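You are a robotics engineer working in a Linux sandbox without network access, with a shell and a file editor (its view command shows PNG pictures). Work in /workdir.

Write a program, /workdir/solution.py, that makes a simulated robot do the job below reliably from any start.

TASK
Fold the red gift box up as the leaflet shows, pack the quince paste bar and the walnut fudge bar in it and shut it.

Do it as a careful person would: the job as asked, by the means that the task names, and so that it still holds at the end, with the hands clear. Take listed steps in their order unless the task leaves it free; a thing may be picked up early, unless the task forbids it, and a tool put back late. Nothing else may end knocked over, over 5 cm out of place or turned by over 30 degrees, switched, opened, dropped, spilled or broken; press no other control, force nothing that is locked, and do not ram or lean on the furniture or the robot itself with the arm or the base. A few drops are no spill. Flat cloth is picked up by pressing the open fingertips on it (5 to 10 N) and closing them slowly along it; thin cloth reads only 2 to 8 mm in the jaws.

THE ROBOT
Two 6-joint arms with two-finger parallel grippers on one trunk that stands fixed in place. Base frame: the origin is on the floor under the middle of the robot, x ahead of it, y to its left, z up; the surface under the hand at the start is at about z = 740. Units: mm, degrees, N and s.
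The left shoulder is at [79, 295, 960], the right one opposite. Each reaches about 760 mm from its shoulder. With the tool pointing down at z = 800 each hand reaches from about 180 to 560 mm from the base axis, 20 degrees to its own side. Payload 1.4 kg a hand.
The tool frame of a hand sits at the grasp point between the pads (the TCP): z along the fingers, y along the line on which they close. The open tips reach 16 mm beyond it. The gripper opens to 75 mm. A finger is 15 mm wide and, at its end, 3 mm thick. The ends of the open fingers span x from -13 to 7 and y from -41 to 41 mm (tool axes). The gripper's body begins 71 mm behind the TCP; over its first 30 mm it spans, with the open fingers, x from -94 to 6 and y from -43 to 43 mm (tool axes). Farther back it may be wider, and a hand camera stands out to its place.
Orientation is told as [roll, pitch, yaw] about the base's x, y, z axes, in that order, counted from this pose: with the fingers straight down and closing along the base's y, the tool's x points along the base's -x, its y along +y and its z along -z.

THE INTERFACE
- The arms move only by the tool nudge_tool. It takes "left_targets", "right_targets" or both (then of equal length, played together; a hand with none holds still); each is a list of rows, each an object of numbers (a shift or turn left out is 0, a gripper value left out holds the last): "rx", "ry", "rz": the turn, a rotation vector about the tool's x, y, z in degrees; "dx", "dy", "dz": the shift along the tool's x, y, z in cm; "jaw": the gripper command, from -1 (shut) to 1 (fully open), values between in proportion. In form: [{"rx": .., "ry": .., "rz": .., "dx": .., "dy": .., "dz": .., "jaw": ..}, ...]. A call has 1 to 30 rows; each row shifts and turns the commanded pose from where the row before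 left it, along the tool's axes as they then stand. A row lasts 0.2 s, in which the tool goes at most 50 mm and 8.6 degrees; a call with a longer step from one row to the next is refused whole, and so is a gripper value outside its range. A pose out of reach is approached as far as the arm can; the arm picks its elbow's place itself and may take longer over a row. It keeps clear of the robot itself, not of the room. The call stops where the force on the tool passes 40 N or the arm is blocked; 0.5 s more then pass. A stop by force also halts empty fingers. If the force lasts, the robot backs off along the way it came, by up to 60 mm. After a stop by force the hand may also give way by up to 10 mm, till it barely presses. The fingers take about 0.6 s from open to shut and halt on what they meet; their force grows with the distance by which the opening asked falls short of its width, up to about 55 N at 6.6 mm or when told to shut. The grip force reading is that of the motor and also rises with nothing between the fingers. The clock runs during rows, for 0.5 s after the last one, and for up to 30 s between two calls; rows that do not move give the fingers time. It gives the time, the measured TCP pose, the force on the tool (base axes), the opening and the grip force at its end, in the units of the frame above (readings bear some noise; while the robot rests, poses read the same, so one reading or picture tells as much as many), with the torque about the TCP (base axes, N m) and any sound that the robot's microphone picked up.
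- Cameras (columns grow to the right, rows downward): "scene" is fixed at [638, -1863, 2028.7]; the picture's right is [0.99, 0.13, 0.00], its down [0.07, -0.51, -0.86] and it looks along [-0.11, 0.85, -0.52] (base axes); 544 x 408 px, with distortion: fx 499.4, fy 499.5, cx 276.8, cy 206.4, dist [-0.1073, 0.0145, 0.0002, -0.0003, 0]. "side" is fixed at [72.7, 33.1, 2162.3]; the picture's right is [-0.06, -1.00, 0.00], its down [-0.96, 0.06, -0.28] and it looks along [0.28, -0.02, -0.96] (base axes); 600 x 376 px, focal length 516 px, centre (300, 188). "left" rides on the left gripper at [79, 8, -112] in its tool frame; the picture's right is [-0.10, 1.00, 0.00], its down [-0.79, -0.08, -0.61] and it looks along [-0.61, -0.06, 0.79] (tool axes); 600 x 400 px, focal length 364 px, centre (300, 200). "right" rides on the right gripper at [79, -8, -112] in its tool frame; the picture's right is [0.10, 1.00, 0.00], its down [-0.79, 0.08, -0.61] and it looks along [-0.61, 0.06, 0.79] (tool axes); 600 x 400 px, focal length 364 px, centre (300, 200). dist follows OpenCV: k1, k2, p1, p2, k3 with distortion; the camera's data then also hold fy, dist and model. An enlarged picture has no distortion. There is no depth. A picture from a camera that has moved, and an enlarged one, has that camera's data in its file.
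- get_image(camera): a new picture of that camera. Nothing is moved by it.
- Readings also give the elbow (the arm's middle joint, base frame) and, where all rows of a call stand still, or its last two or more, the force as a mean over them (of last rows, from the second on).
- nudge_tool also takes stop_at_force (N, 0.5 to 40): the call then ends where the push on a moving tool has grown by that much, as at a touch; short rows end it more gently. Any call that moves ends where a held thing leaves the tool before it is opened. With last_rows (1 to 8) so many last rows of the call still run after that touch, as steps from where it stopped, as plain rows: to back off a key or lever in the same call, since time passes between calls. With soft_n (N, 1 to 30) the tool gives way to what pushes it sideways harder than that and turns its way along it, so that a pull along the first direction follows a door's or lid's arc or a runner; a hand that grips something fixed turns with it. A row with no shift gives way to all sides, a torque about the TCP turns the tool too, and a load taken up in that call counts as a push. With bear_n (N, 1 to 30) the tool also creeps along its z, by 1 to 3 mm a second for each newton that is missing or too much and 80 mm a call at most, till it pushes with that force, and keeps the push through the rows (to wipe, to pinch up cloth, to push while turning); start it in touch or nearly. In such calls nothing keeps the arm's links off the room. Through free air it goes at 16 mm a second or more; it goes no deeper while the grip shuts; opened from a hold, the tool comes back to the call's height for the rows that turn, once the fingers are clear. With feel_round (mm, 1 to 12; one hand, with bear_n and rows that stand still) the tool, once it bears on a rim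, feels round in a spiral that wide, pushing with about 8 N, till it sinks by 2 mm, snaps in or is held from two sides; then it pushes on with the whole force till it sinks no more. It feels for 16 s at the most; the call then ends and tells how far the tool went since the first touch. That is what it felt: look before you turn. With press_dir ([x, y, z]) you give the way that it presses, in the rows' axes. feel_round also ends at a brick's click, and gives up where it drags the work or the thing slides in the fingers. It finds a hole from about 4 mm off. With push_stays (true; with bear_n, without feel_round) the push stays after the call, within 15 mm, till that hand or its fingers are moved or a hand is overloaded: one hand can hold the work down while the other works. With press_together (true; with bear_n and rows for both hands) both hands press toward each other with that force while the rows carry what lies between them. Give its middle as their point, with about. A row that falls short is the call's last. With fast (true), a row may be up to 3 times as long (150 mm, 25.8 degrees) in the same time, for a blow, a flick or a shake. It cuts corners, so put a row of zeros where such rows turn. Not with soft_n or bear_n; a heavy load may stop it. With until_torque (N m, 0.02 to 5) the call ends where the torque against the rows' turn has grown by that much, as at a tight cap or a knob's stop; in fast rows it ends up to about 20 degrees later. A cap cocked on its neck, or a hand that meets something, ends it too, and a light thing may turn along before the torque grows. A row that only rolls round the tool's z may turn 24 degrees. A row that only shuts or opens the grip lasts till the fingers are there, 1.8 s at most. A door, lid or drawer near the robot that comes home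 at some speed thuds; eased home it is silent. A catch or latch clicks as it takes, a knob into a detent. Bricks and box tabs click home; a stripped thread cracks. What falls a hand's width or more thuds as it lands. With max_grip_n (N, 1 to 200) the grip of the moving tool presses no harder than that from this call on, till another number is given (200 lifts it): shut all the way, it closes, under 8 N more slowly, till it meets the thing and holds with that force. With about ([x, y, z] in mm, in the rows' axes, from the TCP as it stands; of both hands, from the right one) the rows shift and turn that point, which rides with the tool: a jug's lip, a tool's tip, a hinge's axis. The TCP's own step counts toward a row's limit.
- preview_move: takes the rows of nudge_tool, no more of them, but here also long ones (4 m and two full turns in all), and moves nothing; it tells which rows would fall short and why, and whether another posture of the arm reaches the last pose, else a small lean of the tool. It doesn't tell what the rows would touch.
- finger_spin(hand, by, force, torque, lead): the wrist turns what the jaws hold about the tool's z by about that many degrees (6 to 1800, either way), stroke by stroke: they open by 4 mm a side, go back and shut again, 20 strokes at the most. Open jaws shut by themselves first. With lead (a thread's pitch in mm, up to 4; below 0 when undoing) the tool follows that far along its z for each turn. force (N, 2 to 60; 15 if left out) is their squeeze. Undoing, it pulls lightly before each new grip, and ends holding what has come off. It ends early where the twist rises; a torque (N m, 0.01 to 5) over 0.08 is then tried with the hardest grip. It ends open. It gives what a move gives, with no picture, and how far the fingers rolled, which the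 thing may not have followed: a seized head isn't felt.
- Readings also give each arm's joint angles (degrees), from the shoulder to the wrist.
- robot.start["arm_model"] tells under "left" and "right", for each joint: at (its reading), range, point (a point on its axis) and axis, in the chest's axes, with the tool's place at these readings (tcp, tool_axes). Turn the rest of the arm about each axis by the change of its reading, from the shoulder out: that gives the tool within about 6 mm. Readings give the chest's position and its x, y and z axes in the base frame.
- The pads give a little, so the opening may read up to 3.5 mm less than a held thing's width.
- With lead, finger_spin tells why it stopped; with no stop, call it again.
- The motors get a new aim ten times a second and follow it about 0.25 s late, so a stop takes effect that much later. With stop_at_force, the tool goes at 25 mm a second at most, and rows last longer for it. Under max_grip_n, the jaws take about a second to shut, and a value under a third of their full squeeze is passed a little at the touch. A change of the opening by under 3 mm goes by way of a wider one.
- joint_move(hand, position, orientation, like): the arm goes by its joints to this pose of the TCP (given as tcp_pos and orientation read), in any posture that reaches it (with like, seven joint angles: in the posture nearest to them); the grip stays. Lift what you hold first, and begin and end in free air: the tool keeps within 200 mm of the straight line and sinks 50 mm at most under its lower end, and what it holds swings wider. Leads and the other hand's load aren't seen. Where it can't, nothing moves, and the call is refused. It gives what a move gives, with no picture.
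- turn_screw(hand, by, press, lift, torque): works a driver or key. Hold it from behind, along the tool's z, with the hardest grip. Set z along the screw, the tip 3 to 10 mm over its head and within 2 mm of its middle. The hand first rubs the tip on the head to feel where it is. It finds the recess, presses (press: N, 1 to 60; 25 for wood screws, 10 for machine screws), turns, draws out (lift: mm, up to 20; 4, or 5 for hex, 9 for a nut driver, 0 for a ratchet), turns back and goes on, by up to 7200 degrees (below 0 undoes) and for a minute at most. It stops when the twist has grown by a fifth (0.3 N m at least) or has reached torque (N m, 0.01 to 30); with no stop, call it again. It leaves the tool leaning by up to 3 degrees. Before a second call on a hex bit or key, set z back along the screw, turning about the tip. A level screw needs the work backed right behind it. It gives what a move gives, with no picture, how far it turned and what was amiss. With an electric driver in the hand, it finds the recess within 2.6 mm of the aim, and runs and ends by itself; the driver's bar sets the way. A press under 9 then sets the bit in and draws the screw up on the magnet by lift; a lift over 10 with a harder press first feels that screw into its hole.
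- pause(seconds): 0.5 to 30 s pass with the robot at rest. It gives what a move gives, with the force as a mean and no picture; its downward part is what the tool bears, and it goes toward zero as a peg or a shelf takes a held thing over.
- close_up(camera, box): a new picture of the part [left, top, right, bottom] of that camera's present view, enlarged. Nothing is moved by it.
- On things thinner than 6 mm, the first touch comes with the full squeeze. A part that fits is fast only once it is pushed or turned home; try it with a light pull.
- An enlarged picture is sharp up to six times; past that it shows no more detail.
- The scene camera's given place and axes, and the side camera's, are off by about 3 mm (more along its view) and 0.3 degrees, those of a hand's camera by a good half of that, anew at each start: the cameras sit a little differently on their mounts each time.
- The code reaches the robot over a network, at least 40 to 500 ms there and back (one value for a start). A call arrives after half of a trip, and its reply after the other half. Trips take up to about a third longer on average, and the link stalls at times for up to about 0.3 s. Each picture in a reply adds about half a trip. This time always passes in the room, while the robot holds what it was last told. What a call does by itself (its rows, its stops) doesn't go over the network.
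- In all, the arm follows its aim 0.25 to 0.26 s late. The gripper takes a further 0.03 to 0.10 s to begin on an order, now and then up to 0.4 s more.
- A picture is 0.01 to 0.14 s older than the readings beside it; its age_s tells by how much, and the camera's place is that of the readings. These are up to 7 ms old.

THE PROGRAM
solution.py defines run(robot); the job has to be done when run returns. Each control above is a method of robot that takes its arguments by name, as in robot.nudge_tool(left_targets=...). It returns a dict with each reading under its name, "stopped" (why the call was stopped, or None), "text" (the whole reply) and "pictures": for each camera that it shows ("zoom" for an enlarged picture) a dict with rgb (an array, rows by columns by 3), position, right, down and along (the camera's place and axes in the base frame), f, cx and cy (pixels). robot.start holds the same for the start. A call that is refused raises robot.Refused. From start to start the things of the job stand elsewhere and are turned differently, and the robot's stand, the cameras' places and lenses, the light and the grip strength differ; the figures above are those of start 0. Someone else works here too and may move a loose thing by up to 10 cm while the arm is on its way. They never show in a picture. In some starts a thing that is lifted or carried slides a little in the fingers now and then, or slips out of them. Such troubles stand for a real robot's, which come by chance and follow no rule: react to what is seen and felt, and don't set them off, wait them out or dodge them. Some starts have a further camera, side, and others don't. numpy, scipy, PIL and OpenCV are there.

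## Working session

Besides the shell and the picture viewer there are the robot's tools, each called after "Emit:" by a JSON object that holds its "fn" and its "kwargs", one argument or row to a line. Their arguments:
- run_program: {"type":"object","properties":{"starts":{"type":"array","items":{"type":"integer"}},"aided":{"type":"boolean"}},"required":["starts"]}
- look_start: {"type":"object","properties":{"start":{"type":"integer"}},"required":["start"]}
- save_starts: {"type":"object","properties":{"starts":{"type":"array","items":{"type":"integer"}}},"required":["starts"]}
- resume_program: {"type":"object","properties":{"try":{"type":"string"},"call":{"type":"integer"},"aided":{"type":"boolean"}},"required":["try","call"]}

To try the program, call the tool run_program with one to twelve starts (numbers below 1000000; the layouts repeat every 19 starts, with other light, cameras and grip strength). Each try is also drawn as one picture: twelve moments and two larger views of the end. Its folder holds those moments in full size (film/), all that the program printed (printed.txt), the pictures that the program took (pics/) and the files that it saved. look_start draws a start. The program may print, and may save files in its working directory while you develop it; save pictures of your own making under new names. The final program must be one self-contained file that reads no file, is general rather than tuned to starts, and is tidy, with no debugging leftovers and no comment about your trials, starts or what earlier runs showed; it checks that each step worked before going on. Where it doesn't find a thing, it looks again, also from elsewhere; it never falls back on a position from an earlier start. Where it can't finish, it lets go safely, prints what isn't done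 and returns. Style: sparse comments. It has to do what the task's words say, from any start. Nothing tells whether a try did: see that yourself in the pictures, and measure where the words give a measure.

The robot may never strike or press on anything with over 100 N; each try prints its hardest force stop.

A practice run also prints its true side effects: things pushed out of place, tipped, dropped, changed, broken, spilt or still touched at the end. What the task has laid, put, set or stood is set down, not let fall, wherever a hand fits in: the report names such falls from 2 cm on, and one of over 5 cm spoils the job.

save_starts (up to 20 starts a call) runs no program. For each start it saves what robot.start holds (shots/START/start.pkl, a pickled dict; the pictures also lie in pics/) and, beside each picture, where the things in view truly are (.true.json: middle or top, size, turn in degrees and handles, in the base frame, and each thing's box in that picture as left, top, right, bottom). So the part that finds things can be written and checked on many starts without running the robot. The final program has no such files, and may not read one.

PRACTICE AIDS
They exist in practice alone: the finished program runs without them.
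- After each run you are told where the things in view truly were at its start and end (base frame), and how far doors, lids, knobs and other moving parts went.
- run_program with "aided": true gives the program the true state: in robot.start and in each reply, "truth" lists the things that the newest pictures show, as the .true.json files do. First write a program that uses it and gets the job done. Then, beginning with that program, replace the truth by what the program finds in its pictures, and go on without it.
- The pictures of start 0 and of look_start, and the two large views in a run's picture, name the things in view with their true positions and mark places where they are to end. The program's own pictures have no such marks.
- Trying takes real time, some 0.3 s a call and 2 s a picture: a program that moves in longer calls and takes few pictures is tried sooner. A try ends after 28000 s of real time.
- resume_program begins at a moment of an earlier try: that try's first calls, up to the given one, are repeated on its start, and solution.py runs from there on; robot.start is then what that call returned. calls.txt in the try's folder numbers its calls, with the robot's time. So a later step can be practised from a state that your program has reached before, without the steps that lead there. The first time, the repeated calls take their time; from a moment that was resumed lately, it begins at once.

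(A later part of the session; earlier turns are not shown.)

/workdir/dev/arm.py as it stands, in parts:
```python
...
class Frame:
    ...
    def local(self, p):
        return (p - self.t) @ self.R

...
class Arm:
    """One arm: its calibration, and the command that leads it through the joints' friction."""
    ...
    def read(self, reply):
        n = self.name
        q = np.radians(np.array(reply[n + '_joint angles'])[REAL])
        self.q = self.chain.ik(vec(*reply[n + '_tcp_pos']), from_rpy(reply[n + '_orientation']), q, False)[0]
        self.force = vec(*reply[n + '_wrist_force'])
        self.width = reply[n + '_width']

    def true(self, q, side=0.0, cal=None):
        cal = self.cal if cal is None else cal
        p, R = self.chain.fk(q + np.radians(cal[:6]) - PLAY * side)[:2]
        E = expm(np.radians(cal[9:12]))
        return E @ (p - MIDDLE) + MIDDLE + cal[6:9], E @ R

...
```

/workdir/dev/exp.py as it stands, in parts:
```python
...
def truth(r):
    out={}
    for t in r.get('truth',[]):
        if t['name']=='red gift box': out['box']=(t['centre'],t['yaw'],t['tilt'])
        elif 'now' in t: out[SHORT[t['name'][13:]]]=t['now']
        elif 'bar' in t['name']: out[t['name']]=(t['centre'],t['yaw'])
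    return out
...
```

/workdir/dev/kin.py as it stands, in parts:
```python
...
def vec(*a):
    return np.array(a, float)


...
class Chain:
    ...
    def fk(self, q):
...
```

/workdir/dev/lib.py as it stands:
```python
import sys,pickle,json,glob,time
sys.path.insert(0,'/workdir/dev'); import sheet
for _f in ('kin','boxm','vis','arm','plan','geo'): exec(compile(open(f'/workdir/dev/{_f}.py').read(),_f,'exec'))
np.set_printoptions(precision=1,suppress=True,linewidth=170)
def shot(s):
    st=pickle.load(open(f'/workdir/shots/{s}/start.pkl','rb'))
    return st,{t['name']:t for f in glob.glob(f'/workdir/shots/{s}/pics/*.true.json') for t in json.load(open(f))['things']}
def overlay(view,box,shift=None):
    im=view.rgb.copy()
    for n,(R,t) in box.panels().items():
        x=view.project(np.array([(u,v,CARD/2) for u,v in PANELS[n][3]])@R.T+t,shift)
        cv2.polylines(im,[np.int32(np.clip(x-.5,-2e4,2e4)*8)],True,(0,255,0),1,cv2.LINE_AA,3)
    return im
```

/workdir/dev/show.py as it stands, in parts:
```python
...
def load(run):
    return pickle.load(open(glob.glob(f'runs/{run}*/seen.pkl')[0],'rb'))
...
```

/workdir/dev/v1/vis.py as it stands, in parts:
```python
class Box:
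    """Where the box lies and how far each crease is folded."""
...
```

```bash
cd /workdir; ls runs | tail -12; ls runs/083_start26; sed -E 's/ (fear[LR]|bear[LR])=[-0-9.]+//g' runs/083_start26/printed.txt | cut -c1-190 | awk '/MARK earsL/{f=1} f' | head -150
```

```text
080_start26
080_start27
080_start37
081_start25
082_start25
082_start26
083_start14
083_start21
083_start25
083_start26
083_start27
083_start37
calls.txt
film
film.png
log.pkl
mark_A.pkl
mark_S.pkl
mark_back.pkl
mark_cal.pkl
mark_earsL.pkl
mark_earsR.pkl
mark_outerL.pkl
mark_outerR.pkl
mark_packed.pkl
mark_rollL.pkl
mark_rollR.pkl
mark_room.pkl
mark_tuck.pkl
mark_walls.pkl
mark_wingL.pkl
mark_wingR.pkl
pics
printed.txt
seen.pkl
solution.py
MARK earsL 127 t 311.9 real 593
back held l 129 tip (-77 56 24) err (2 5 7) F (-1 4 -5) w0.0 | front=75 back=92 box 420,2,741 -89 0
back up l 130 tip (-141 -34 186) err (-1 3 -1) F (0 -1 -1) w0.0 | front=75 back=86 box 421,2,741 -89 0
front up l 131 tip (-142 -64 187) err (1 3 -2) F (1 1 -2) w0.0 | front=87 back=86 box 421,2,741 -89 0
engaged l 134 tip (-218 -11 0) err (-2 5 -2) F (-6 2 3) w75.2 | front=87 back=86 box 421,2,741 -89 0
scoop up l 135 tip (-201 -10 51) err (-8 4 -3) F (-5 -1 0) w75.2 | front=87 back=86 outerL=2.4 topL=26 innerL=16 box 421,2,741 -89 0
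scoop l 136 tip (-236 -10 23) err (3 4 3) F (0 0 2) w75.1 | front=87 back=86 topL=8 innerL=1.6 box 421,2,741 -89 0
engaged l 138 tip (-215 -10 0) err (-5 4 -2) F (-5 3 1) w75.2 | front=87 back=86 topL=8 innerL=1.7 box 421,2,741 -89 0
under l 139 tip (-197 -12 32) err (0 6 3) F (0 0 2) w75.2 | front=87 back=86 outerL=9 topL=15 innerL=7 box 421,2,741 -89 0
side 90 l 141 tip (-84 -10 119) err (-6 4 -4) F (-2 -2 -1) w30.3 | front=87 back=86 outerL=82 topL=17 innerL=8 box 421,2,741 -89 0
side off l 142 tip (-218 -9 156) err (0 2 -3) F (-1 0 -2) w30.3 | front=87 back=86 innerL=3 box 422,2,741 -89 0
see 144 front=87 back=86 outerL=42 innerL=3 box 422,2,741 -89 0
MARK outerL 144 t 358.7 real 666
roll 0 l 146 tip (-86 -9 117) err (-7 4 -4) F (1 -1 -3) w0.0 | front=87 back=86 outerL=84 topL=13 innerL=5 box 422,3,741 -89 0
roll 125 l 148 tip (-51 -4 36) err (6 -1 8) F (-1 -2 2) w63.9 | front=87 back=86 outerL=88 topL=98 innerL=34 box 422,3,741 -89 0
roll 160 l 149 tip (-69 -1 23) err (5 -4 2) F (3 0 5) w27.4 | front=87 back=86 outerL=89 topL=98 innerL=63 box 422,3,741 -89 0
home l 150 tip (-83 -2 28) err (-1 -4 -2) F (3 3 0) w8.6 | front=86 back=86 outerL=90 topL=69 innerL=111 box 423,3,741 -89 0
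light l 152 tip (-82 -6 29) err (-1 0 1) F (1 1 1) w8.8 | front=86 back=86 outerL=90 topL=67 innerL=113 box 423,4,742 -89 0
down l 153 tip (-83 -9 21) err (0 3 5) F (-1 -5 22) w9.0 | front=86 back=86 outerL=90 topL=80 innerL=100 box 423,4,741 -89 0 heard: click, click
rolled l 155 tip (-85 -34 110) err (2 3 0) F (-1 0 -2) w40.3 | front=86 back=86 outerL=90 topL=80 innerL=99 box 423,4,741 -89 0
see 157 front=86 back=86 outerL=90 topL=80 innerL=99 box 423,4,741 -89 0
MARK rollL 157 t 387.4 real 720
pin l 161 tip (-33 -15 -3) err (-3 3 3) F (-2 -4 23) w0.1 | front=86 back=86 outerL=90 topL=80 innerL=99 box 422,3,741 -89 0
see 163 front=86 back=86 outerL=90 topL=80 innerL=99 box 422,3,741 -89 0
engaged r 166 tip (219 -10 -1) err (2 5 -1) F (6 1 4) w75.0 | front=86 back=86 outerL=90 topL=80 innerL=99 box 422,3,741 -89 0
scoop up r 167 tip (199 -9 51) err (11 4 -3) F (5 -1 -3) w75.0 | innerR=15 topR=18 outerR=10 front=86 back=86 outerL=90 topL=80 innerL=99 box 422,3,741 -89 0
scoop r 168 tip (233 -10 24) err (0 5 2) F (-1 0 1) w75.0 | innerR=1.7 topR=4 front=86 back=86 outerL=90 topL=80 innerL=99 box 422,3,741 -89 0
engaged r 170 tip (217 -10 0) err (3 5 -2) F (7 1 5) w75.0 | innerR=1.6 topR=4 front=86 back=86 outerL=90 topL=80 innerL=99 box 422,3,741 -89 0
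under r 171 tip (197 -11 33) err (1 5 2) F (-1 0 3) w75.0 | innerR=7 topR=11 outerR=11 front=86 back=86 outerL=90 topL=80 innerL=99 box 423,3,741 -89 0
side 90 r 173 tip (84 -12 117) err (6 6 -1) F (1 0 -3) w30.2 | innerR=6 topR=10 outerR=86 front=86 back=86 outerL=90 topL=80 innerL=99 box 423,3,741 -89 0
side off r 174 tip (220 -9 156) err (-2 3 -2) F (0 0 -3) w30.2 | innerR=2.4 front=86 back=86 outerL=90 topL=80 innerL=99 box 423,3,741 -89 0
see 176 innerR=2.4 front=86 back=86 outerL=90 topL=80 innerL=99 box 423,3,741 -89 0
MARK outerR 176 t 431.2 real 794
roll 0 r 178 tip (88 -11 116) err (6 6 -2) F (1 0 -2) w0.3 | innerR=4 topR=7 outerR=87 front=86 back=86 outerL=90 topL=80 innerL=99 box 423,3,741 -89 0
roll 125 r 180 tip (50 -1 40) err (-5 -4 4) F (0 -1 2) w64.3 | innerR=32 topR=96 outerR=90 front=86 back=86 outerL=90 topL=80 innerL=99 box 423,3,741 -89 0
roll 160 r 181 tip (70 0 26) err (-6 -5 -1) F (-2 0 4) w28.0 | innerR=65 topR=97 outerR=89 front=86 back=86 outerL=90 topL=80 innerL=99 box 423,2,741 -89 0
home r 182 tip (80 -2 30) err (5 -4 -4) F (-2 3 0) w15.6 | innerR=91 topR=78 outerR=90 front=86 back=86 outerL=90 topL=80 innerL=99 box 424,3,742 -89 0
light r 184 tip (80 -1 30) err (4 -4 0) F (-1 2 -4) w15.3 | innerR=92 topR=78 outerR=89 front=86 back=86 outerL=90 topL=80 innerL=99 box 423,2,741 -89 0
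down r 185 tip (79 -3 16) err (5 -2 10) F (1 -1 15) w17.5 | innerR=93 topR=78 outerR=89 front=86 back=86 outerL=90 topL=80 innerL=99 box 423,2,741 -89 0
light r 188 tip (81 0 20) err (0 4 10) F (-1 2 -4) w16.5 | innerR=98 topR=74 outerR=89 front=86 back=86 outerL=90 topL=80 innerL=99 box 419,-1,741 -92 0
down r 189 tip (82 -7 -2) err (-1 11 28) F (-1 0 13) w16.4 | innerR=103 topR=71 outerR=90 front=86 back=86 outerL=90 topL=80 innerL=99 box 419,-1,741 -93 0
light r 193 tip (82 -4 23) err (-3 9 7) F (2 -1 -3) w14.6 | innerR=102 topR=71 outerR=90 front=86 back=86 outerL=90 topL=80 innerL=99 box 419,-3,742 -93 0
down r 194 tip (84 -8 -3) err (-5 13 29) F (0 -2 24) w13.9 | innerR=108 topR=69 outerR=90 front=86 back=86 outerL=90 topL=80 innerL=99 box 419,-3,741 -93 0
rolled r 196 tip (82 -25 105) err (-2 3 5) F (1 -1 -1) w39.6 | innerR=104 topR=71 outerR=90 front=86 back=86 outerL=90 topL=80 innerL=99 box 420,-3,741 -92 0
see 198 innerR=63 front=86 back=86 outerL=90 topL=80 innerL=99 box 420,-3,741 -92 0
upright r 200 tip (88 -13 42) err (3 8 8) F (2 -1 -3) w59.7 | innerR=63 topR=52 outerR=90 front=86 back=86 outerL=90 topL=80 innerL=99 box 420,-3,741 -92 0
roll 125 r 201 tip (49 -8 36) err (-6 3 11) F (2 -4 2) w51.0 | innerR=88 topR=47 outerR=85 front=86 back=86 outerL=90 topL=80 innerL=99 box 420,-3,741 -92 0
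roll 160 r 202 tip (74 -9 13) err (-9 3 13) F (-2 0 3) w28.0 | innerR=96 topR=75 outerR=89 front=86 back=86 outerL=90 topL=80 innerL=99 box 421,-4,741 -92 0
home r 203 tip (86 -9 14) err (-1 3 12) F (-4 4 1) w8.9 | innerR=111 topR=69 outerR=90 front=86 back=86 outerL=90 topL=80 innerL=99 box 421,-4,741 -92 0
light r 205 tip (84 -13 17) err (-1 7 13) F (0 1 0) w9.0 | innerR=110 topR=70 outerR=90 front=86 back=86 outerL=90 topL=80 innerL=99 box 421,-5,742 -92 0
down r 206 tip (85 -15 -1) err (-2 9 27) F (-1 -1 13) w9.7 | innerR=98 topR=83 outerR=90 front=86 back=86 outerL=90 topL=80 innerL=99 box 421,-5,741 -92 0 heard: click, click
rolled r 208 tip (85 -31 105) err (-2 0 5) F (0 1 -1) w39.7 | innerR=98 topR=82 outerR=90 front=86 back=86 outerL=90 topL=80 innerL=99 box 421,-5,741 -92 0
see 210 innerR=98 outerR=90 front=86 back=86 outerL=90 topL=80 innerL=99 box 421,-5,741 -92 0
MARK rollR 210 t 502.6 real 955
see 214 innerR=98 tuck=-0.7 topR=82 outerR=90 outerL=90 topL=80 innerL=99 box 419,-1,741 -92 0
bar quince paste bar [561.0, 396.0, 749.0] -19.0
over bar l 218 tip (-403 130 40) err (1 -2 -8) F (1 -7 0) w74.8 | innerR=98 tuck=-0.7 topR=82 outerR=90 front=86 outerL=90 box 419,-1,741 -92 0
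gripped l 220 tip (-402 132 15) err (0 -4 -5) F (0 0 4) w51.5 | innerR=98 tuck=-0.7 topR=82 outerR=90 front=86 outerL=90 box 419,-1,741 -92 0
over box l 224 tip (0 1 92) err (0 1 -2) F (-3 -4 -2) w51.5 | innerR=98 tuck=-0.7 topR=82 front=86 back=86 outerL=90 topL=80 innerL=99 box 419,-1,741 -92 0
down l 225 tip (21 25 43) err (-19 -28 -30) F (-1 -1 3) w51.5 | innerR=98 topR=82 outerR=90 front=86 back=86 lid=2.9 outerL=90 topL=80 innerL=99 box 424,1,747 -95 6
packed l 227 tip (-126 -55 157) err (2 2 -2) F (2 4 1) w58.8 | tuck=-1.2 topR=82 front=86 back=85 lid=-1.2 outerL=90 topL=80 innerL=99 box 426,2,741 -96 0
see 230 innerR=97 tuck=-1.2 topR=82 outerR=90 outerL=90 topL=80 innerL=99 box 426,2,741 -96 0
bar walnut fudge bar [506.0, -418.0, 749.0] -16.0
over bar r 234 tip (408 119 27) err (2 4 5) F (0 -1 -3) w74.8 | tuck=-1.2 outerR=90 front=86 lid=-1.2 outerL=90 topL=80 innerL=99 box 426,2,741 -96 0
gripped r 236 tip (408 124 10) err (1 -1 0) F (-1 -3 3) w51.6 | tuck=-1.2 outerR=90 front=86 lid=-1.2 outerL=90 topL=80 innerL=99 box 426,2,741 -96 0
over box r 240 tip (3 -1 86) err (-3 3 4) F (0 0 -4) w51.5 | innerR=97 topR=82 outerR=90 front=86 back=85 lid=-1.2 outerL=90 topL=80 innerL=99 box 426,2,741 -96 0
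down r 241 tip (-9 12 42) err (9 -10 -11) F (1 0 2) w51.5 | innerR=97 topR=82 outerR=90 front=86 back=85 lid=-1.7 outerL=90 topL=80 innerL=99 box 426,2,742 -96 0
packed r 243 tip (132 -41 157) err (-2 3 -2) F (-2 4 -1) w59.0 | innerR=97 tuck=-1.2 topR=82 outerR=90 front=86 back=85 lid=-1.5 topL=80 innerL=99 box 426,2,741 -96 0
see 246 innerR=97 tuck=-1.2 topR=82 outerR=90 outerL=90 topL=80 innerL=99 box 426,2,741 -96 0
MARK packed 246 t 566.6 real 1058
tuck gripped r 248 tip (25 61 182) err (1 -1 6) F (3 -3 0) w1.8 | innerR=97 tuck=9 topR=82 outerR=90 back=85 lid=3 topL=80 box 429,3,741 -96 0
lid held r 249 tip (25 65 179) err (1 0 8) F (1 -4 8) w1.8 | innerR=97 tuck=8 topR=82 outerR=90 back=85 lid=2.2 topL=80 box 429,3,742 -96 0
behind l 251 tip (-119 81 118) err (-3 2 12) F (-1 7 -2) w0.2 | tuck=9 topR=82 back=85 lid=1.8 outerL=90 topL=80 innerL=99 box 429,3,742 -96 0
wing 100 l 252 tip (-63 17 123) err (-6 1 8) F (-1 6 -2) w75.0 | tuck=9 wingL=106 topR=82 front=86 back=85 lid=1.3 outerL=90 topL=80 innerL=99 box 429,3,742 -96 0
wing 155 l 253 tip (-38 43 123) err (3 0 7) F (-2 5 -1) w20.8 | tuck=9 wingL=154 topR=82 front=86 back=85 lid=1.4 outerL=90 topL=80 innerL=99 box 429,3,742 -96 0
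held l 254 tip (-37 42 122) err (2 0 8) F (-1 5 0) w22.0 | tuck=9 wingL=153 topR=82 front=86 back=85 lid=1.4 outerL=90 topL=80 innerL=99 box 429,3,742 -96 0
held r 254 tip (25 66 179) err (1 0 8) F (2 -4 8) w1.8 | tuck=9 wingL=153 topR=82 front=86 back=85 lid=1.4 outerL=90 topL=80 innerL=99 box 429,3,742 -96 0
lid free r 258 tip (75 53 235) err (-1 2 9) F (-1 0 -2) w25.1 | tuck=1.5 wingL=89 topR=82 front=86 back=85 lid=1.1 outerL=90 topL=80 innerL=99 box 430,2,741 -96 0
see 261 innerR=97 tuck=1.5 wingL=89 topR=82 outerR=90 lid=1.1 outerL=90 topL=80 box 430,2,741 -96 0
MARK wingL 261 t 604.3 real 1138
tuck gripped l 263 tip (-21 59 187) err (-4 -2 1) F (-2 -5 0) w2.2 | tuck=9 wingL=89 topR=82 back=85 lid=4 outerL=90 topL=80 innerL=99 box 432,2,741 -96 0
lid held l 264 tip (-22 66 184) err (-4 0 3) F (-1 -6 7) w2.2 | tuck=9 wingL=89 topR=82 back=85 lid=2.1 outerL=90 topL=80 innerL=99 box 432,2,742 -96 1
behind r 266 tip (120 82 122) err (3 2 8) F (0 3 -1) w0.2 | innerR=97 tuck=9 wingL=89 topR=82 outerR=90 back=85 lid=1.5 topL=80 box 432,2,742 -96 1
wing 100 r 267 tip (65 19 125) err (5 0 6) F (2 -4 0) w74.8 | innerR=97 tuck=9 wingL=89 topR=82 outerR=90 wingR=106 front=86 back=85 lid=0.8 topL=80 box 432,2,742 -96 0
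wing 155 r 268 tip (39 44 123) err (-2 -1 7) F (1 4 0) w20.3 | innerR=97 tuck=9 wingL=89 topR=82 outerR=90 wingR=156 front=86 back=85 lid=1.3 topL=80 box 432,2,742 -96 1
held r 269 tip (38 43 123) err (-1 0 8) F (0 3 0) w22.4 | innerR=97 tuck=9 wingL=89 topR=82 outerR=90 wingR=154 front=86 back=85 lid=1.4 topL=80 box 432,2,742 -96 1
held l 269 tip (-21 66 184) err (-4 0 3) F (0 -3 9) w2.2 | innerR=97 tuck=9 wingL=89 topR=82 outerR=90 wingR=154 front=86 back=85 lid=1.4 topL=80 box 432,2,742 -96 1
lid free l 273 tip (-75 56 238) err (2 1 6) F (1 4 1) w25.2 | innerR=97 tuck=1.4 wingL=89 topR=82 outerR=90 wingR=89 front=86 back=85 lid=1.3 topL=80 box 432,3,741 -96 0
see 276 innerR=97 tuck=1.4 wingL=89 topR=82 outerR=90 wingR=89 outerL=90 topL=80 innerL=99 box 432,3,741 -96 0
MARK wingR 276 t 642.8 real 1218
tuck gripped l 278 tip (-22 64 187) err (-3 -2 0) F (-2 -5 0) w2.2 | tuck=11 wingL=89 topR=82 wingR=89 back=85 lid=1.2 outerL=90 topL=80 innerL=99 box 437,2,741 -96 0
lid held l 279 tip (-23 63 185) err (-2 0 2) F (-2 -6 7) w2.2 | tuck=8 wingL=89 topR=82 wingR=89 back=85 lid=2.4 outerL=90 topL=80 innerL=99 box 437,2,742 -96 0
== lean left -2 [510.  20. 905.]
tuck l 280 tip (-25 65 167) err (-1 5 -1) F (0 -1 6) w2.2 | tuck=98 wingL=89 topR=82 wingR=89 front=86 back=85 lid=1.9 outerL=90 topL=80 innerL=99 box 438,2,748 -96 7
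lid free l 284 tip (-75 -9 205) err (1 2 5) F (2 2 -1) w25.2 | tuck=56 wingL=89 topR=82 wingR=89 front=86 back=85 lid=1.2 outerL=90 topL=80 innerL=99 box 437,2,741 -95 0
see 287 innerR=97 tuck=56 wingL=89 topR=82 outerR=90 wingR=89 outerL=90 topL=80 innerL=99 box 437,2,741 -95 0
MARK tuck 287 t 666.7 real 1268
astride l 289 tip (-5 66 162) err (-3 5 1) F (-1 0 6) w51.4 | tuck=74 wingL=89 topR=82 wingR=89 front=86 back=86 lid=23 outerL=90 topL=80 innerL=99 box 437,2,741 -95 0
in l 290 tip (-8 -43 83) err (3 7 13) F (-2 0 5) w37.9 | innerR=97 tuck=64 wingL=89 topR=82 wingR=89 front=87 lid=82 outerL=90 topL=80 innerL=99 box 461,0,741 -100 0
open l 291 tip (-4 -52 74) err (1 4 9) F (-2 0 5) w75.1 | innerR=97 tuck=42 wingL=89 topR=82 wingR=89 front=87 lid=87 outerL=90 topL=80 innerL=99 box 465,-1,741 -101 0
close l 292 tip (1 -53 61) err (-5 2 6) F (-2 -2 13) w75.1 | innerR=97 tuck=-20 wingL=89 topR=82 wingR=89 front=86 lid=93 outerL=90 topL=80 innerL=99 box 466,-1,741 -101 0
held l 293 tip (1 -53 59) err (-5 2 8) F (-2 -2 12) w75.1 | innerR=97 tuck=-30 wingL=89 topR=82 wingR=89 front=86 lid=94 outerL=90 topL=80 innerL=99 box 466,-2,741 -101 0
off l 294 tip (-3 -54 134) err (-2 3 3) F (1 1 -2) w75.1 | innerR=97 tuck=-4 wingL=89 topR=82 wingR=89 front=86 lid=62 outerL=90 topL=80 innerL=99 box 466,-2,741 -101 0
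see 297 innerR=97 tuck=-2.6 wingL=89 topR=82 outerR=90 wingR=89 lid=59 outerL=90 topL=80 box 466,-2,741 -101 0
== lean left 2 [554.  30. 994.]
== lean left 2 [558.  16. 986.]
== lean left 2 [562.   1. 978.]
== lean left 4 [566. -13. 969.]
== lean left 2 [566. -13. 960.]
== lean left 2 [566. -13. 950.]
== lean left 2 [566. -13. 941.]
astride l 299 tip (-13 68 142) err (5 4 21) F (1 4 0) w52.1 | tuck=-2.6 wingL=89 topR=82 wingR=89 front=86 back=88 lid=59 outerL=90 topL=80 innerL=99 box 466,-2,741 -101 0
in l 300 tip (-7 -14 92) err (-1 4 3) F (-2 -1 6) w36.6 | tuck=-11 wingL=89 topR=82 wingR=89 front=86 back=88 lid=92 outerL=90 topL=80 innerL=99 box 465,-1,741 -101 0
open l 301 tip (-12 -18 68) err (5 9 15) F (0 0 4) w74.6 | tuck=13 wingL=89 topR=82 wingR=89 front=85 lid=89 outerL=90 topL=80 innerL=99 box 457,1,741 -100 0
close l 302 tip (-12 -19 64) err (4 8 3) F (-7 -4 21) w74.5 | tuck=14 wingL=89 topR=82 wingR=89 front=85 lid=89 outerL=90 topL=80 innerL=99 box 457,1,741 -100 0
held l 303 tip (-12 -19 64) err (4 8 3) F (-6 -3 20) w74.5 | tuck=14 wingL=89 topR=82 wingR=89 front=85 lid=89 outerL=90 topL=80 innerL=99 box 457,0,741 -100 0
off l 304 tip (-7 -13 134) err (-1 1 3) F (1 1 -1) w74.6 | innerR=97 tuck=9 wingL=89 topR=82 wingR=89 front=85 lid=66 outerL=90 topL=80 innerL=99 box 457,0,741 -100 0
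see 307 innerR=97 tuck=6 wingL=89 topR=82 outerR=90 wingR=89 lid=59 outerL=90 topL=80 box 457,0,741 -100 0
== lean left 2 [557.  -9. 969.]
astride l 309 tip (-13 61 135) err (5 10 27) F (1 7 1) w51.5 | tuck=6 wingL=89 topR=82 wingR=89 front=85 back=89 lid=59 outerL=90 topL=80 innerL=99 box 457,0,741 -100 0
in l 310 tip (-6 -14 93) err (-2 3 2) F (-1 0 5) w36.5 | tuck=-9 wingL=89 topR=82 wingR=89 front=85 back=89 lid=91 outerL=90 topL=80 innerL=99 box 457,0,741 -100 0
open l 311 tip (-11 -20 67) err (4 8 15) F (-1 0 6) w74.9 | tuck=13 wingL=89 topR=82 wingR=89 front=85 lid=88 outerL=90 topL=80 innerL=99 box 451,3,741 -100 0
close l 312 tip (-10 -22 64) err (4 7 3) F (-7 -5 20) w75.1 | tuck=15 wingL=89 topR=82 wingR=89 front=85 lid=88 outerL=90 topL=80 innerL=99 box 451,3,741 -100 0
held l 313 tip (-10 -21 64) err (3 7 3) F (-6 -4 20) w75.0 | tuck=15 wingL=89 topR=82 wingR=89 front=85 lid=88 outerL=90 topL=81 innerL=99 box 451,2,741 -100 0
off l 314 tip (-7 -16 135) err (-1 1 2) F (1 1 -2) w75.1 | innerR=97 tuck=9 wingL=89 topR=82 wingR=89 front=85 lid=65 outerL=90 topL=81 innerL=99 box 451,2,741 -100 0
see 317 innerR=97 tuck=6 wingL=89 topR=82 outerR=90 wingR=89 lid=59 outerL=90 topL=81 box 451,2,741 -100 0
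astride l 319 tip (-13 61 142) err (5 10 20) F (0 2 1) w51.1 | tuck=6 wingL=89 topR=82 wingR=89 front=85 back=90 lid=59 outerL=90 topL=81 innerL=99 box 451,2,741 -100 0
in l 320 tip (-7 -14 93) err (-1 2 2) F (-2 -2 6) w36.8 | tuck=-7 wingL=89 topR=82 wingR=89 front=85 back=90 lid=90 outerL=90 topL=81 innerL=99 box 451,2,741 -100 0
open l 321 tip (-11 -22 67) err (4 8 15) F (0 1 4) w74.3 | tuck=12 wingL=89 topR=82 wingR=89 front=85 lid=88 outerL=90 topL=81 innerL=99 box 446,4,741 -100 0
close l 322 tip (-11 -23 64) err (4 7 3) F (-7 -4 21) w74.2 | tuck=14 wingL=89 topR=82 wingR=89 front=85 lid=87 outerL=90 topL=81 innerL=99 box 446,4,741 -100 0
held l 323 tip (-11 -23 64) err (3 7 3) F (-6 -4 19) w74.3 | tuck=14 wingL=89 topR=82 wingR=89 front=85 lid=87 outerL=90 topL=81 innerL=99 box 446,4,741 -100 0
off l 324 tip (-7 -18 136) err (-1 2 2) F (0 2 -1) w74.4 | innerR=97 tuck=8 wingL=89 topR=82 wingR=89 front=85 lid=64 outerL=90 topL=81 innerL=99 box 446,3,741 -100 0
see 327 innerR=97 tuck=6 wingL=89 topR=82 outerR=90 wingR=89 lid=59 outerL=90 topL=81 box 446,3,741 -100 0
== NOT DONE the lid is not shut
real time 1498.6 calls 327
```

View /workdir/runs/083_start26/film.png

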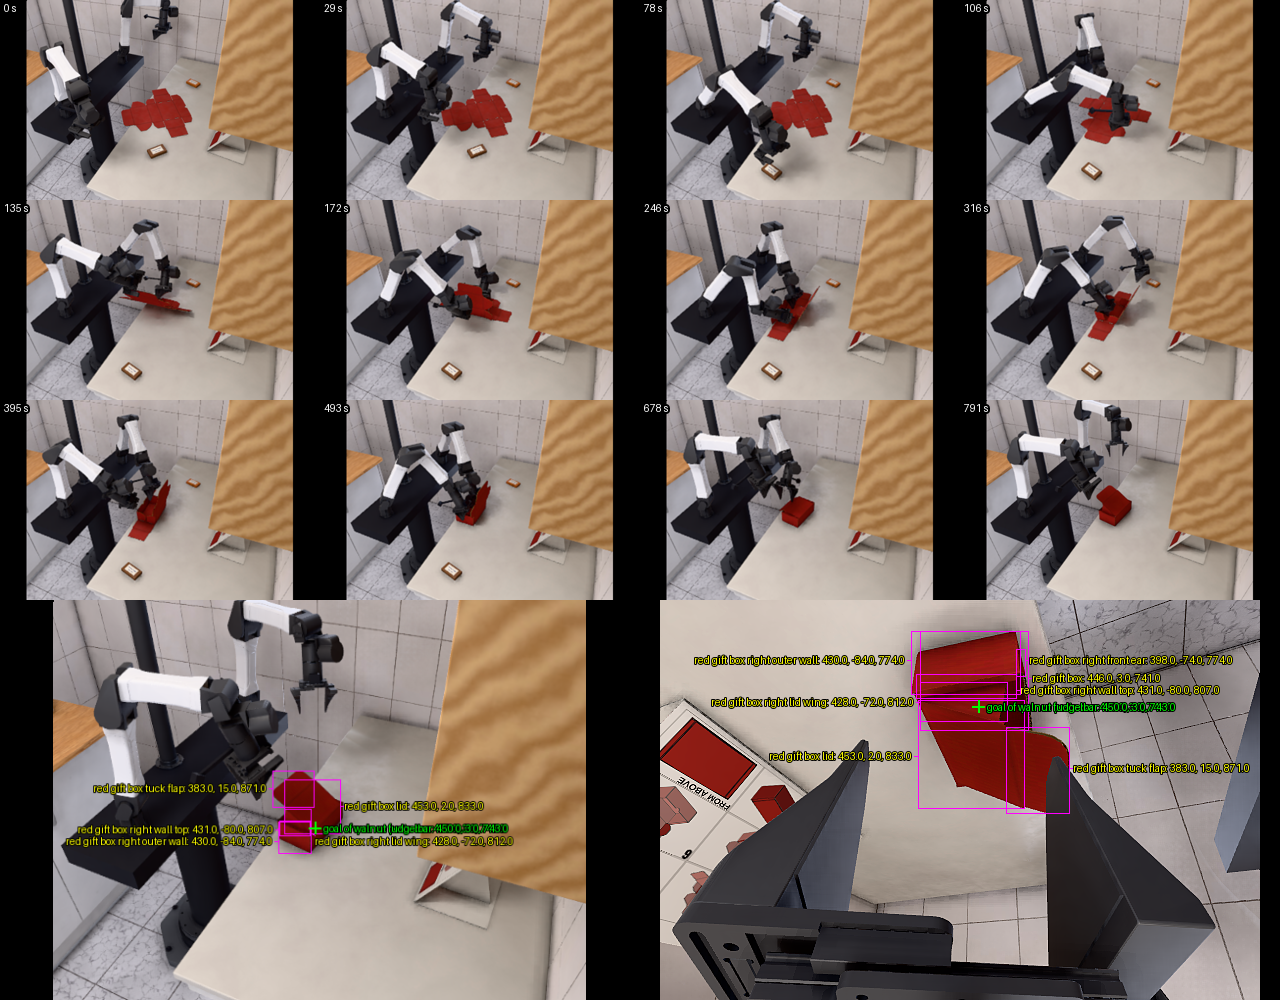

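```bash
cd /workdir; ls runs/083_start26/film runs/083_start26/pics | head -80; grep -n "leant\|forearm" runs/083_start*/calls.txt | head; python3 - <<'P'
import pickle,glob
for f in sorted(glob.glob('runs/083_start*/log.pkl')):
    L=pickle.load(open(f,'rb'))
    for i,(n,k,r) in enumerate(L):
        t=r.get('text','')
        if 'leant' in t or r.get('stopped'): print(f[5:16],i,r.get('stopped'),[l for l in t.split('\n') if 'leant' in l])
P
```

```text
runs/083_start26/film:
00_0s.png
01_29s.png
02_78s.png
03_106s.png
04_135s.png
05_172s.png
06_246s.png
07_316s.png
08_395s.png
09_493s.png
10_678s.png
11_791s.png

runs/083_start26/pics:
000_left.json
000_left.png
000_right.json
000_right.png
000_scene.json
000_scene.png
000_side.json
000_side.png
004_left.json
004_left.png
007_left.json
007_left.png
010_left.json
010_left.png
012_left.json
012_left.png
015_left.json
015_left.png
017_left.json
017_left.png
021_right.json
021_right.png
024_right.json
024_right.png
026_right.json
026_right.png
029_right.json
029_right.png
031_right.json
031_right.png
034_right.json
034_right.png
038_right.json
038_right.png
047_right.json
047_right.png
056_left.json
056_left.png
057_right.json
057_right.png
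065_left.json
065_left.png
066_right.json
066_right.png
079_right.json
079_right.png
102_left.json
102_left.png
103_right.json
103_right.png
121_left.json
121_left.png
122_right.json
122_right.png
130_left.json
130_left.png
131_right.json
131_right.png
144_right.json
144_right.png
158_left.json
158_left.png
173_left.json
173_left.png
178_left.json
083_start21 76 None ['the left forearm leant on something, up to 10 N']
083_start21 77 None ['the left forearm leant on something, up to 9 N']
083_start21 196 stopped in row 3 (right hand): the held thing left the tool; the commanded pose is now the measured one []
083_start21 218 None ['the left forearm leant on something, up to 8 N']
083_start21 219 stopped in row 4 (left hand): the arm was blocked (hand on something outside); the commanded pose is now the measured one ['the left forearm leant on something, up to 13 N']
083_start25 67 None ['the left forearm leant on something, up to 8 N']
083_start25 68 None ['the left forearm leant on something, up to 8 N']
083_start25 151 stopped in row 3 (left hand): the held thing left the tool; the commanded pose is now the measured one []
083_start25 212 stopped in row 4 (left hand): the force on the tool passed its limit at 40 N (the readings are from after the stop); the commanded pose is now the measured one []
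083_start26 75 None ['the left forearm leant on something, up to 6 N']
083_start26 76 None ['the left forearm leant on something, up to 6 N']
083_start26 191 stopped in row 3 (right hand): the held thing left the tool; the commanded pose is now the measured one []
083_start26 225 None ['the left forearm leant on something, up to 8 N']
083_start26 226 None ['the left forearm leant on something, up to 8 N']
083_start27 55 None ['the left forearm leant on something, up to 8 N']
083_start27 56 None ['the left forearm leant on something, up to 7 N']
```

```bash
cd /workdir; cat dev/geo.py; cat > dev/t41.py <<'P'
exec(open('dev/lib.py').read())
exec(open('dev/exp.py').read().split('def run')[0])
for run,calls in (('083_start26',(224,225,240,241,75,289,290)),('083_start21',(217,218)),('083_start27',None),('083_start14',None)):
    L=pickle.load(open(f'runs/{run}/log.pkl','rb')); d=pickle.load(open(f'runs/{run}/mark_packed.pkl' if run!='083_start21' else f'runs/{run}/mark_rollR.pkl','rb'))
    st=L[0][2]; arms={h:Arm(h,st) for h in ('left','right')}
    if calls is None:
        import re
        calls=[int(m) for m in re.findall(r'\ndown [lr] (\d+) tip .*w5',open(f'runs/{run}/printed.txt').read())]
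    T={}
    for i,(n,k,r) in enumerate(L):
        T.update(truth(r))
        if i in calls:
            h='left' if 'left_targets' in k else 'right'; a=arms[h]; a.cal=d[h]['cal']; a.read(r)
            c,y,_=T['box']; b=Box(c[0],c[1],y)
            p,R=a.true(a.q); pts=a.chain.fk(a.q)[3]; pts=pts+(p+R@vec(-44.5,0,-131)-pts[5])
            print(run,i,h,'q',np.degrees(a.q).round(),'tcp',b.local(p),'z',R[:,2]@b.R,'j3',b.local(pts[2]),'j4',b.local(pts[3]),'j5',b.local(pts[4]),'j6',b.local(pts[5]),T['back'],T['lid'],T['box'])
P
python3 dev/t41.py
```

```text
"""dev only: hand point cloud, clearances, drawings"""
from scipy.spatial import cKDTree
def hand_cloud(jaw):
    h=(jaw+1)*18.75; P=[]; L=[]
    for z in np.r_[np.arange(16.5,-20,-2.5),np.arange(-20,-72,-5)]:
        x0=np.interp(z,[-71,-52,-42,-25,15],[-94,-90,-60,-40,-7]); t=np.interp(z,[-50,-38,-10,16.5],[30,25,10,3])
        for s in (1,-1):
            for x in np.linspace(x0,7,2+int((7-x0)/4)):
                for y in (h,h+t): P.append((x,s*y,z)); L.append('tip' if z>0 else 'fing')
            for y in np.linspace(h,h+t,2+int(t/4)):
                for x in (x0,7): P.append((x,s*y,z)); L.append('tip' if z>0 else 'fing')
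    for x in np.linspace(-94,6,16):
        for y in np.linspace(-43,43,14):
            for z in np.linspace(-101,-71,5):
                if x in(-94,6) or abs(y)==43 or z in(-101,-71): P.append((x,y,z)); L.append('body')
    for z in np.arange(-101,-200,-7):
        for a in np.arange(0,6.28,.25): P.append((-44.5+31*np.cos(a),31*np.sin(a),z)); L.append('wrist')
    for c,r,l in (((79,0,-112),24,'cam'),((40,0,-118),9,'cam'),((20,0,-121),9,'cam'),((55,0,-116),9,'cam')):
        for p in SPH: P.append(np.array(c)+r*p); L.append(l)
    return np.array(P),np.array(L)
_i=np.arange(120)+.5; _z=1-2*_i/120; SPH=np.c_[np.sqrt(1-_z**2)*np.cos(_i*2.39996),np.sqrt(1-_z**2)*np.sin(_i*2.39996),_z]
_HC={}
def cloud(step,jaw=None,arm=None):
    jaw=round(step.jaw if jaw is None else jaw,1)
    if jaw not in _HC: _HC[jaw]=hand_cloud(jaw)
    P,L=_HC[jaw]; P=P@step.R.T+step.p
    if arm is not None:
        q,m=arm.solve(step.p,step.R)
        if m>1 or arm.room(q)<3: print('   REACH',round(m),np.degrees(q).round())
        B=arm.balls(q)[-7:]; P=np.vstack([P]+[b[:3]+b[3]*SPH for b in B]); L=np.r_[L,['arm']*(7*120)]
    return P,L
def panel_dist(P,name,R,t):
    l=(P-t)@R; o=np.array(PANELS[name][3],float); a=o; d=np.roll(o,-1,0)-o
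    s=np.clip(((l[:,None,:2]-a)*d).sum(2)/(d*d).sum(1),0,1); e=np.linalg.norm(l[:,None,:2]-a-s[...,None]*d,axis=2).min(1)
    y=l[:,1:2]; cr=((a[:,1]>y)!=(a[:,1]+d[:,1]>y))&(l[:,0:1]<a[:,0]+(y-a[:,1])*d[:,0]/np.where(d[:,1]==0,1e-9,d[:,1]))
    ins=cr.sum(1)%2==1; w=l[:,2]-CARD/2
    return np.hypot(np.where(ins,0,e),np.maximum(abs(w)-CARD/2,0)),ins,w
def clear(box,*items,lim=12,tag=''):
    """items: (step, jaw, arm)"""
    out=[]; C=[cloud(*i) for i in items]
    for k,(P,L) in enumerate(C):
        for name,(R,t) in box.panels().items():
            d,ins,w=panel_dist(P,name,R,t); i=d.argmin()
            if d[i]<lim:
                m=ins&(abs(w)<25); deep=min(w[m].max(),-w[m].min()) if d[i]<1.5 and m.any() else 0
                out.append(f'{k}:{name}/{L[i]} {d[i]:.0f}'+(f'(deep {deep:.0f})' if deep>0 else ''))
        m=L!='tip'; i=P[m,2].argmin()
        if P[m,2][i]-TABLE<lim-4: out.append(f'{k}:table/{L[m][i]} {P[m,2][i]-TABLE:.0f}')
    if len(C)==2:
        d,j=cKDTree(C[0][0]).query(C[1][0]); i=d.argmin()
        if d[i]<40: out.append(f'HANDS {C[0][1][j[i]]}/{C[1][1][i]} {d[i]:.0f}')
    print(tag,'|',', '.join(out))
def draw(box,*items,views=((0,0),(90,0),(0,90)),size=420,span=420,c=(0,0,90),tag=''):
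    C=[cloud(*i)[0] for i in items]; ims=[]
    for az,el in views:
        E=box.R@turn((0,0,1),az)@turn((1,0,0),-el); im=np.full((size,size,3),255,'u1')
        pr=lambda P:np.int32(((P-box.at(*c))@E)[:,[0,2]]*(1,-1)*size/span+size/2)
        for P,col in zip(C,((0,0,200),(0,140,0))):
            for x,y in pr(P):
                if 0<=x<size and 0<=y<size: im[y,x]=col
        for n,(R,t) in box.panels().items():
            cv2.polylines(im,[pr(np.array([(u,v,CARD/2) for u,v in PANELS[n][3]])@R.T+t)],True,(220,0,0),1)
        cv2.putText(im,str(tag),(4,16),0,.5,(0,0,0),1); ims.append(im)
    return np.hstack(ims)
def show(rows): cv2.imwrite('/workdir/pics/g.png',np.vstack(rows)[...,::-1])
083_start26 75 left q [ 15.  47. 122. -23.  42.  33.] tcp [ 23.6 -27.1   6.8] z [-0.1  0.8 -0.6] j3 [ 137.9 -209.6  393.9] j4 [  35.9 -178.1  165.3] j5 [ -34.9 -156.4  125.9] j6 [  -8.5 -137.2   84.2] 142.3 -1.4 ([420.0, 46.0, 741.0], -178.0, 0)
083_start26 224 left q [ 41.  43.  73.  51.  80. -50.] tcp [ -4.2   0.1 107.8] z [ 0.2 -0.  -1. ] j3 [-169.6 -205.4  405.8] j4 [-14.1 -14.3 351.7] j5 [ 20.6  28.4 288.4] j6 [  6.2   0.5 245.7] 85.5 -0.1 ([419.0, -1.0, 741.0], -92.0, 0)
083_start26 225 left q [ 41.  47.  79.  33.  80. -50.] tcp [17.2 23.  58. ] z [ 0.3  0.1 -0.9] j3 [-149.9 -208.6  392.8] j4 [-12.4 -20.  297. ] j5 [ 24.9  31.4 242.2] j6 [ 15.8   7.9 195.6] 85.5 2.9 ([424.0, 1.0, 747.0], -95.0, 6)
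083_start26 240 right q [ 39.  48.  67.  56.  80. -43.] tcp [  6.8  -1.5 101.5] z [-0.2 -0.  -1. ] j3 [ 187.5 -182.3  394.7] j4 [ 11.9  -7.7 346.6] j5 [-24.3  28.3 280.1] j6 [ -5.2   0.3 239.4] 85.3 -1.2 ([426.0, 2.0, 741.0], -96.0, 0)
083_start26 241 right q [ 39.  50.  73.  43.  80. -43.] tcp [-5.8 10.6 58.2] z [-0.3  0.  -1. ] j3 [ 182.3 -176.8  385.5] j4 [ 12.9  -9.6 301.8] j5 [-27.   29.9 239.6] j6 [-10.2   4.4 196.3] 85.3 -1.7 ([426.0, 2.0, 742.0], -96.0, 0)
083_start26 289 left q [ 28.  42.  64.  53.  53. -60.] tcp [ -9.1  39.1 179.6] z [ 0.7 -0.  -0.8] j3 [-193.9 -213.5  411.3] j4 [-95.8  18.8 402.8] j5 [-71.2  77.  347.7] j6 [-62.   44.  307.4] 86.5 23.1 ([437.0, 2.0, 741.0], -95.0, 0)
083_start26 290 left q [ 42.  22. 144. -45.  80. -62.] tcp [ -9.7 -68.8  82.9] z [ 0.6  0.6 -0.6] j3 [-171.4 -337.7  454.5] j4 [-107.6 -236.7  232.3] j5 [ -63.  -165.8  228.6] j6 [ -52.4 -160.9  176.9] 86.5 81.9 ([461.0, 0.0, 741.0], -100.0, 0)
083_start21 217 left q [ 39.  47.  67.  56.  76. -62.] tcp [ -1.4   3.9 106.3] z [ 0.3  0.  -1. ] j3 [-158.3 -207.6  396.7] j4 [-10.9  -8.  350.9] j5 [ 20.1  33.8 285.2] j6 [  7.3   2.5 244.4] 86.3 -0.1 ([423.0, -2.0, 741.0], -93.0, 0)
083_start21 218 left q [ 39.  50.  74.  38.  76. -62.] tcp [19.5 21.3 61.2] z [ 0.3  0.1 -0.9] j3 [-130.5 -221.7  387.2] j4 [ -6.7 -19.4 301.5] j5 [ 24.9  32.3 243.5] j6 [ 18.1   4.9 198.6] 86.3 3.2 ([432.0, 2.0, 746.0], -98.0, 5)
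083_start27 207 left q [ 38.  54.  72.  44.  78. -47.] tcp [-3.1  1.8 31.3] z [ 0.3  0.  -1. ] j3 [-159.5 -188.3  373.4] j4 [-11.2  -8.8 276.4] j5 [ 21.4  30.7 209.9] j6 [  5.7   0.3 169.3] 85.3 -2.9 ([434.0, 3.0, 743.0], -88.0, 1)
083_start27 238 right q [ 41.  65.  49.  66.  87. -50.] tcp [ 0.  -1.2 47.2] z [-0.1 -0.  -1. ] j3 [ 131.9 -190.2  334.1] j4 [-29.8  -1.5 291.2] j5 [-55.5  28.5 217.3] j6 [-31.3  -2.8 182. ] 85.3 -4.0 ([437.0, 2.0, 741.0], -90.0, 0)
083_start14 33 left q [-21.  54.  75.  40.  91.  -1.] tcp [-243.   125.8   24.6] z [ 0.   0.3 -1. ] j3 [-250.7 -113.6  378.7] j4 [-243.6  113.9  269.9] j5 [-242.1  166.8  204.8] j6 [-243.7  134.8  162.6] -0.0 -0.0 ([474.0, 206.0, 741.0], -67.0, 0)
083_start14 43 right q [-19.  29. 120.  14.  91.  -1.] tcp [ 546.1 -309.4   28. ] z [ 0.2  0.2 -1. ] j3 [ 412.  -459.8  448.1] j4 [ 530.6 -326.2  270. ] j5 [ 570.7 -281.2  211.6] j6 [ 553.3 -301.5  165.9] -0.0 -0.0 ([474.0, 206.0, 741.0], -67.0, 0)
083_start14 231 left q [ 38.  56.  68.  49.  79. -51.] tcp [-0.4  1.7 32.8] z [ 0.3  0.  -1. ] j3 [-154.3 -187.5  367.6] j4 [ -5.3  -4.2 278.9] j5 [ 24.6  32.7 209.7] j6 [  7.5   1.  170.9] 85.1 -6.5 ([430.0, 1.0, 742.0], -89.0, 0)
083_start14 247 right q [ 41.  48.  77.  40.  79. -49.] tcp [ 0.9  2.6 49.1] z [-0.3  0.  -1. ] j3 [ 165.5 -195.3  386.4] j4 [ 16.3 -14.9 292.4] j5 [-19.9  29.  230.7] j6 [ -6.3   1.9 187.2] 85.1 -6.7 ([430.0, 1.0, 741.0], -89.0, 0)
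```

```bash
cd /workdir; python3 - <<'P'
import cv2,numpy as np,glob
fs=sorted(glob.glob('runs/083_start26/film/*.png')); print(cv2.imread(fs[0]).shape)
ims=[cv2.imread(f) for f in (fs[1],fs[3],fs[10],fs[11])]
h,w=ims[0].shape[:2]
ims=[cv2.resize(im[:int(h*.75),int(w*.1):int(w*.75)],None,fx=1.8,fy=1.8,interpolation=cv2.INTER_CUBIC) for im in ims]
cv2.imwrite('pics/s.png',np.vstack([np.hstack(ims[:2]),np.hstack(ims[2:])]))
P
```

```text
(400, 640, 3)
```

```bash
cd /workdir; for r in runs/07[3-9]* runs/08*; do grep -E -m7 "^(tuck l|astride|in l|open l|close l|MARK tuck)" $r/printed.txt | grep -v MARK | sed -E 's/ (fear[LR]|bear[LR]|inner[LR]|top[LR]|outer[LR]|wing[LR])=[-0-9.]+//g' | cut -c1-150 | sed "s|^|${r:5} |" | head -5; done
```

```text
073_start17 astride l 243 tip (-8 72 166) err (-1 -1 -3) rot (0 1 0) F (-1 0 4) w51.6 g0 | back=84 lid=15 tuck=87 box 433,-5,741 -93 0
073_start17 in l 244 tip (-6 -19 88) err (-2 7 7) rot (1 1 1) F (0 2 3) w36.6 g2 | front=85 back=91 lid=71 tuck=114 box 434,-5,741 -93 0
073_start17 open l 245 tip (-7 -19 77) err (-1 -1 6) rot (0 1 0) F (0 1 5) w75.0 g0 | front=83 lid=79 tuck=96 box 434,-5,741 -93 0
073_start17 close l 246 tip (-9 -15 59) err (3 -5 7) rot (-1 1 -2) F (-4 -3 18) w75.0 g0 | front=83 lid=98 tuck=81 box 432,-3,741 -93 0
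083_start14 tuck l 286 tip (-24 70 166) err (-1 5 -1) F (-1 -3 5) w2.2 | front=86 back=86 lid=-5 tuck=102 box 436,-1,744 -91 3
083_start14 astride l 295 tip (-3 73 168) err (-5 -2 -6) F (0 1 4) w52.1 | back=86 lid=11 tuck=92 box 435,-1,741 -90 0
083_start14 in l 296 tip (-3 -19 87) err (-5 8 8) F (1 2 2) w37.5 | front=86 back=91 lid=72 tuck=110 box 435,-1,741 -90 0
083_start14 open l 297 tip (-4 -18 77) err (-3 -1 6) F (-1 2 3) w74.9 | front=86 lid=80 tuck=97 box 435,0,741 -90 0
083_start14 close l 298 tip (-4 -20 62) err (-3 1 6) F (-7 -2 16) w74.8 | front=86 lid=91 tuck=88 box 433,0,741 -90 0
083_start26 tuck l 280 tip (-25 65 167) err (-1 5 -1) F (0 -1 6) w2.2 | tuck=98 front=86 back=85 lid=1.9 box 438,2,748 -96 7
083_start26 astride l 289 tip (-5 66 162) err (-3 5 1) F (-1 0 6) w51.4 | tuck=74 front=86 back=86 lid=23 box 437,2,741 -95 0
083_start26 in l 290 tip (-8 -43 83) err (3 7 13) F (-2 0 5) w37.9 | tuck=64 front=87 lid=82 box 461,0,741 -100 0
083_start26 open l 291 tip (-4 -52 74) err (1 4 9) F (-2 0 5) w75.1 | tuck=42 front=87 lid=87 box 465,-1,741 -101 0
083_start26 close l 292 tip (1 -53 61) err (-5 2 6) F (-2 -2 13) w75.1 | tuck=-20 front=86 lid=93 box 466,-1,741 -101 0
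083_start27 tuck l 277 tip (-26 68 164) err (0 4 1) F (-2 -3 4) w1.9 | lid=-4 tuck=102 back=85 front=85 box 454,1,745 -88 4
083_start27 astride l 286 tip (-5 76 166) err (-3 -5 -3) F (-1 2 7) w51.8 | lid=15 tuck=90 back=85 box 451,1,741 -87 0
083_start27 in l 287 tip (-5 -22 85) err (-3 10 10) F (1 2 2) w35.3 | lid=75 tuck=103 front=85 box 452,1,741 -87 0
083_start27 open l 288 tip (-10 -22 78) err (3 1 5) F (-1 2 4) w75.1 | lid=79 tuck=97 front=85 box 452,2,741 -88 0
083_start27 close l 289 tip (-11 -25 60) err (3 4 8) F (-5 -2 16) w74.8 | lid=91 tuck=88 front=85 box 451,1,741 -88 0
```

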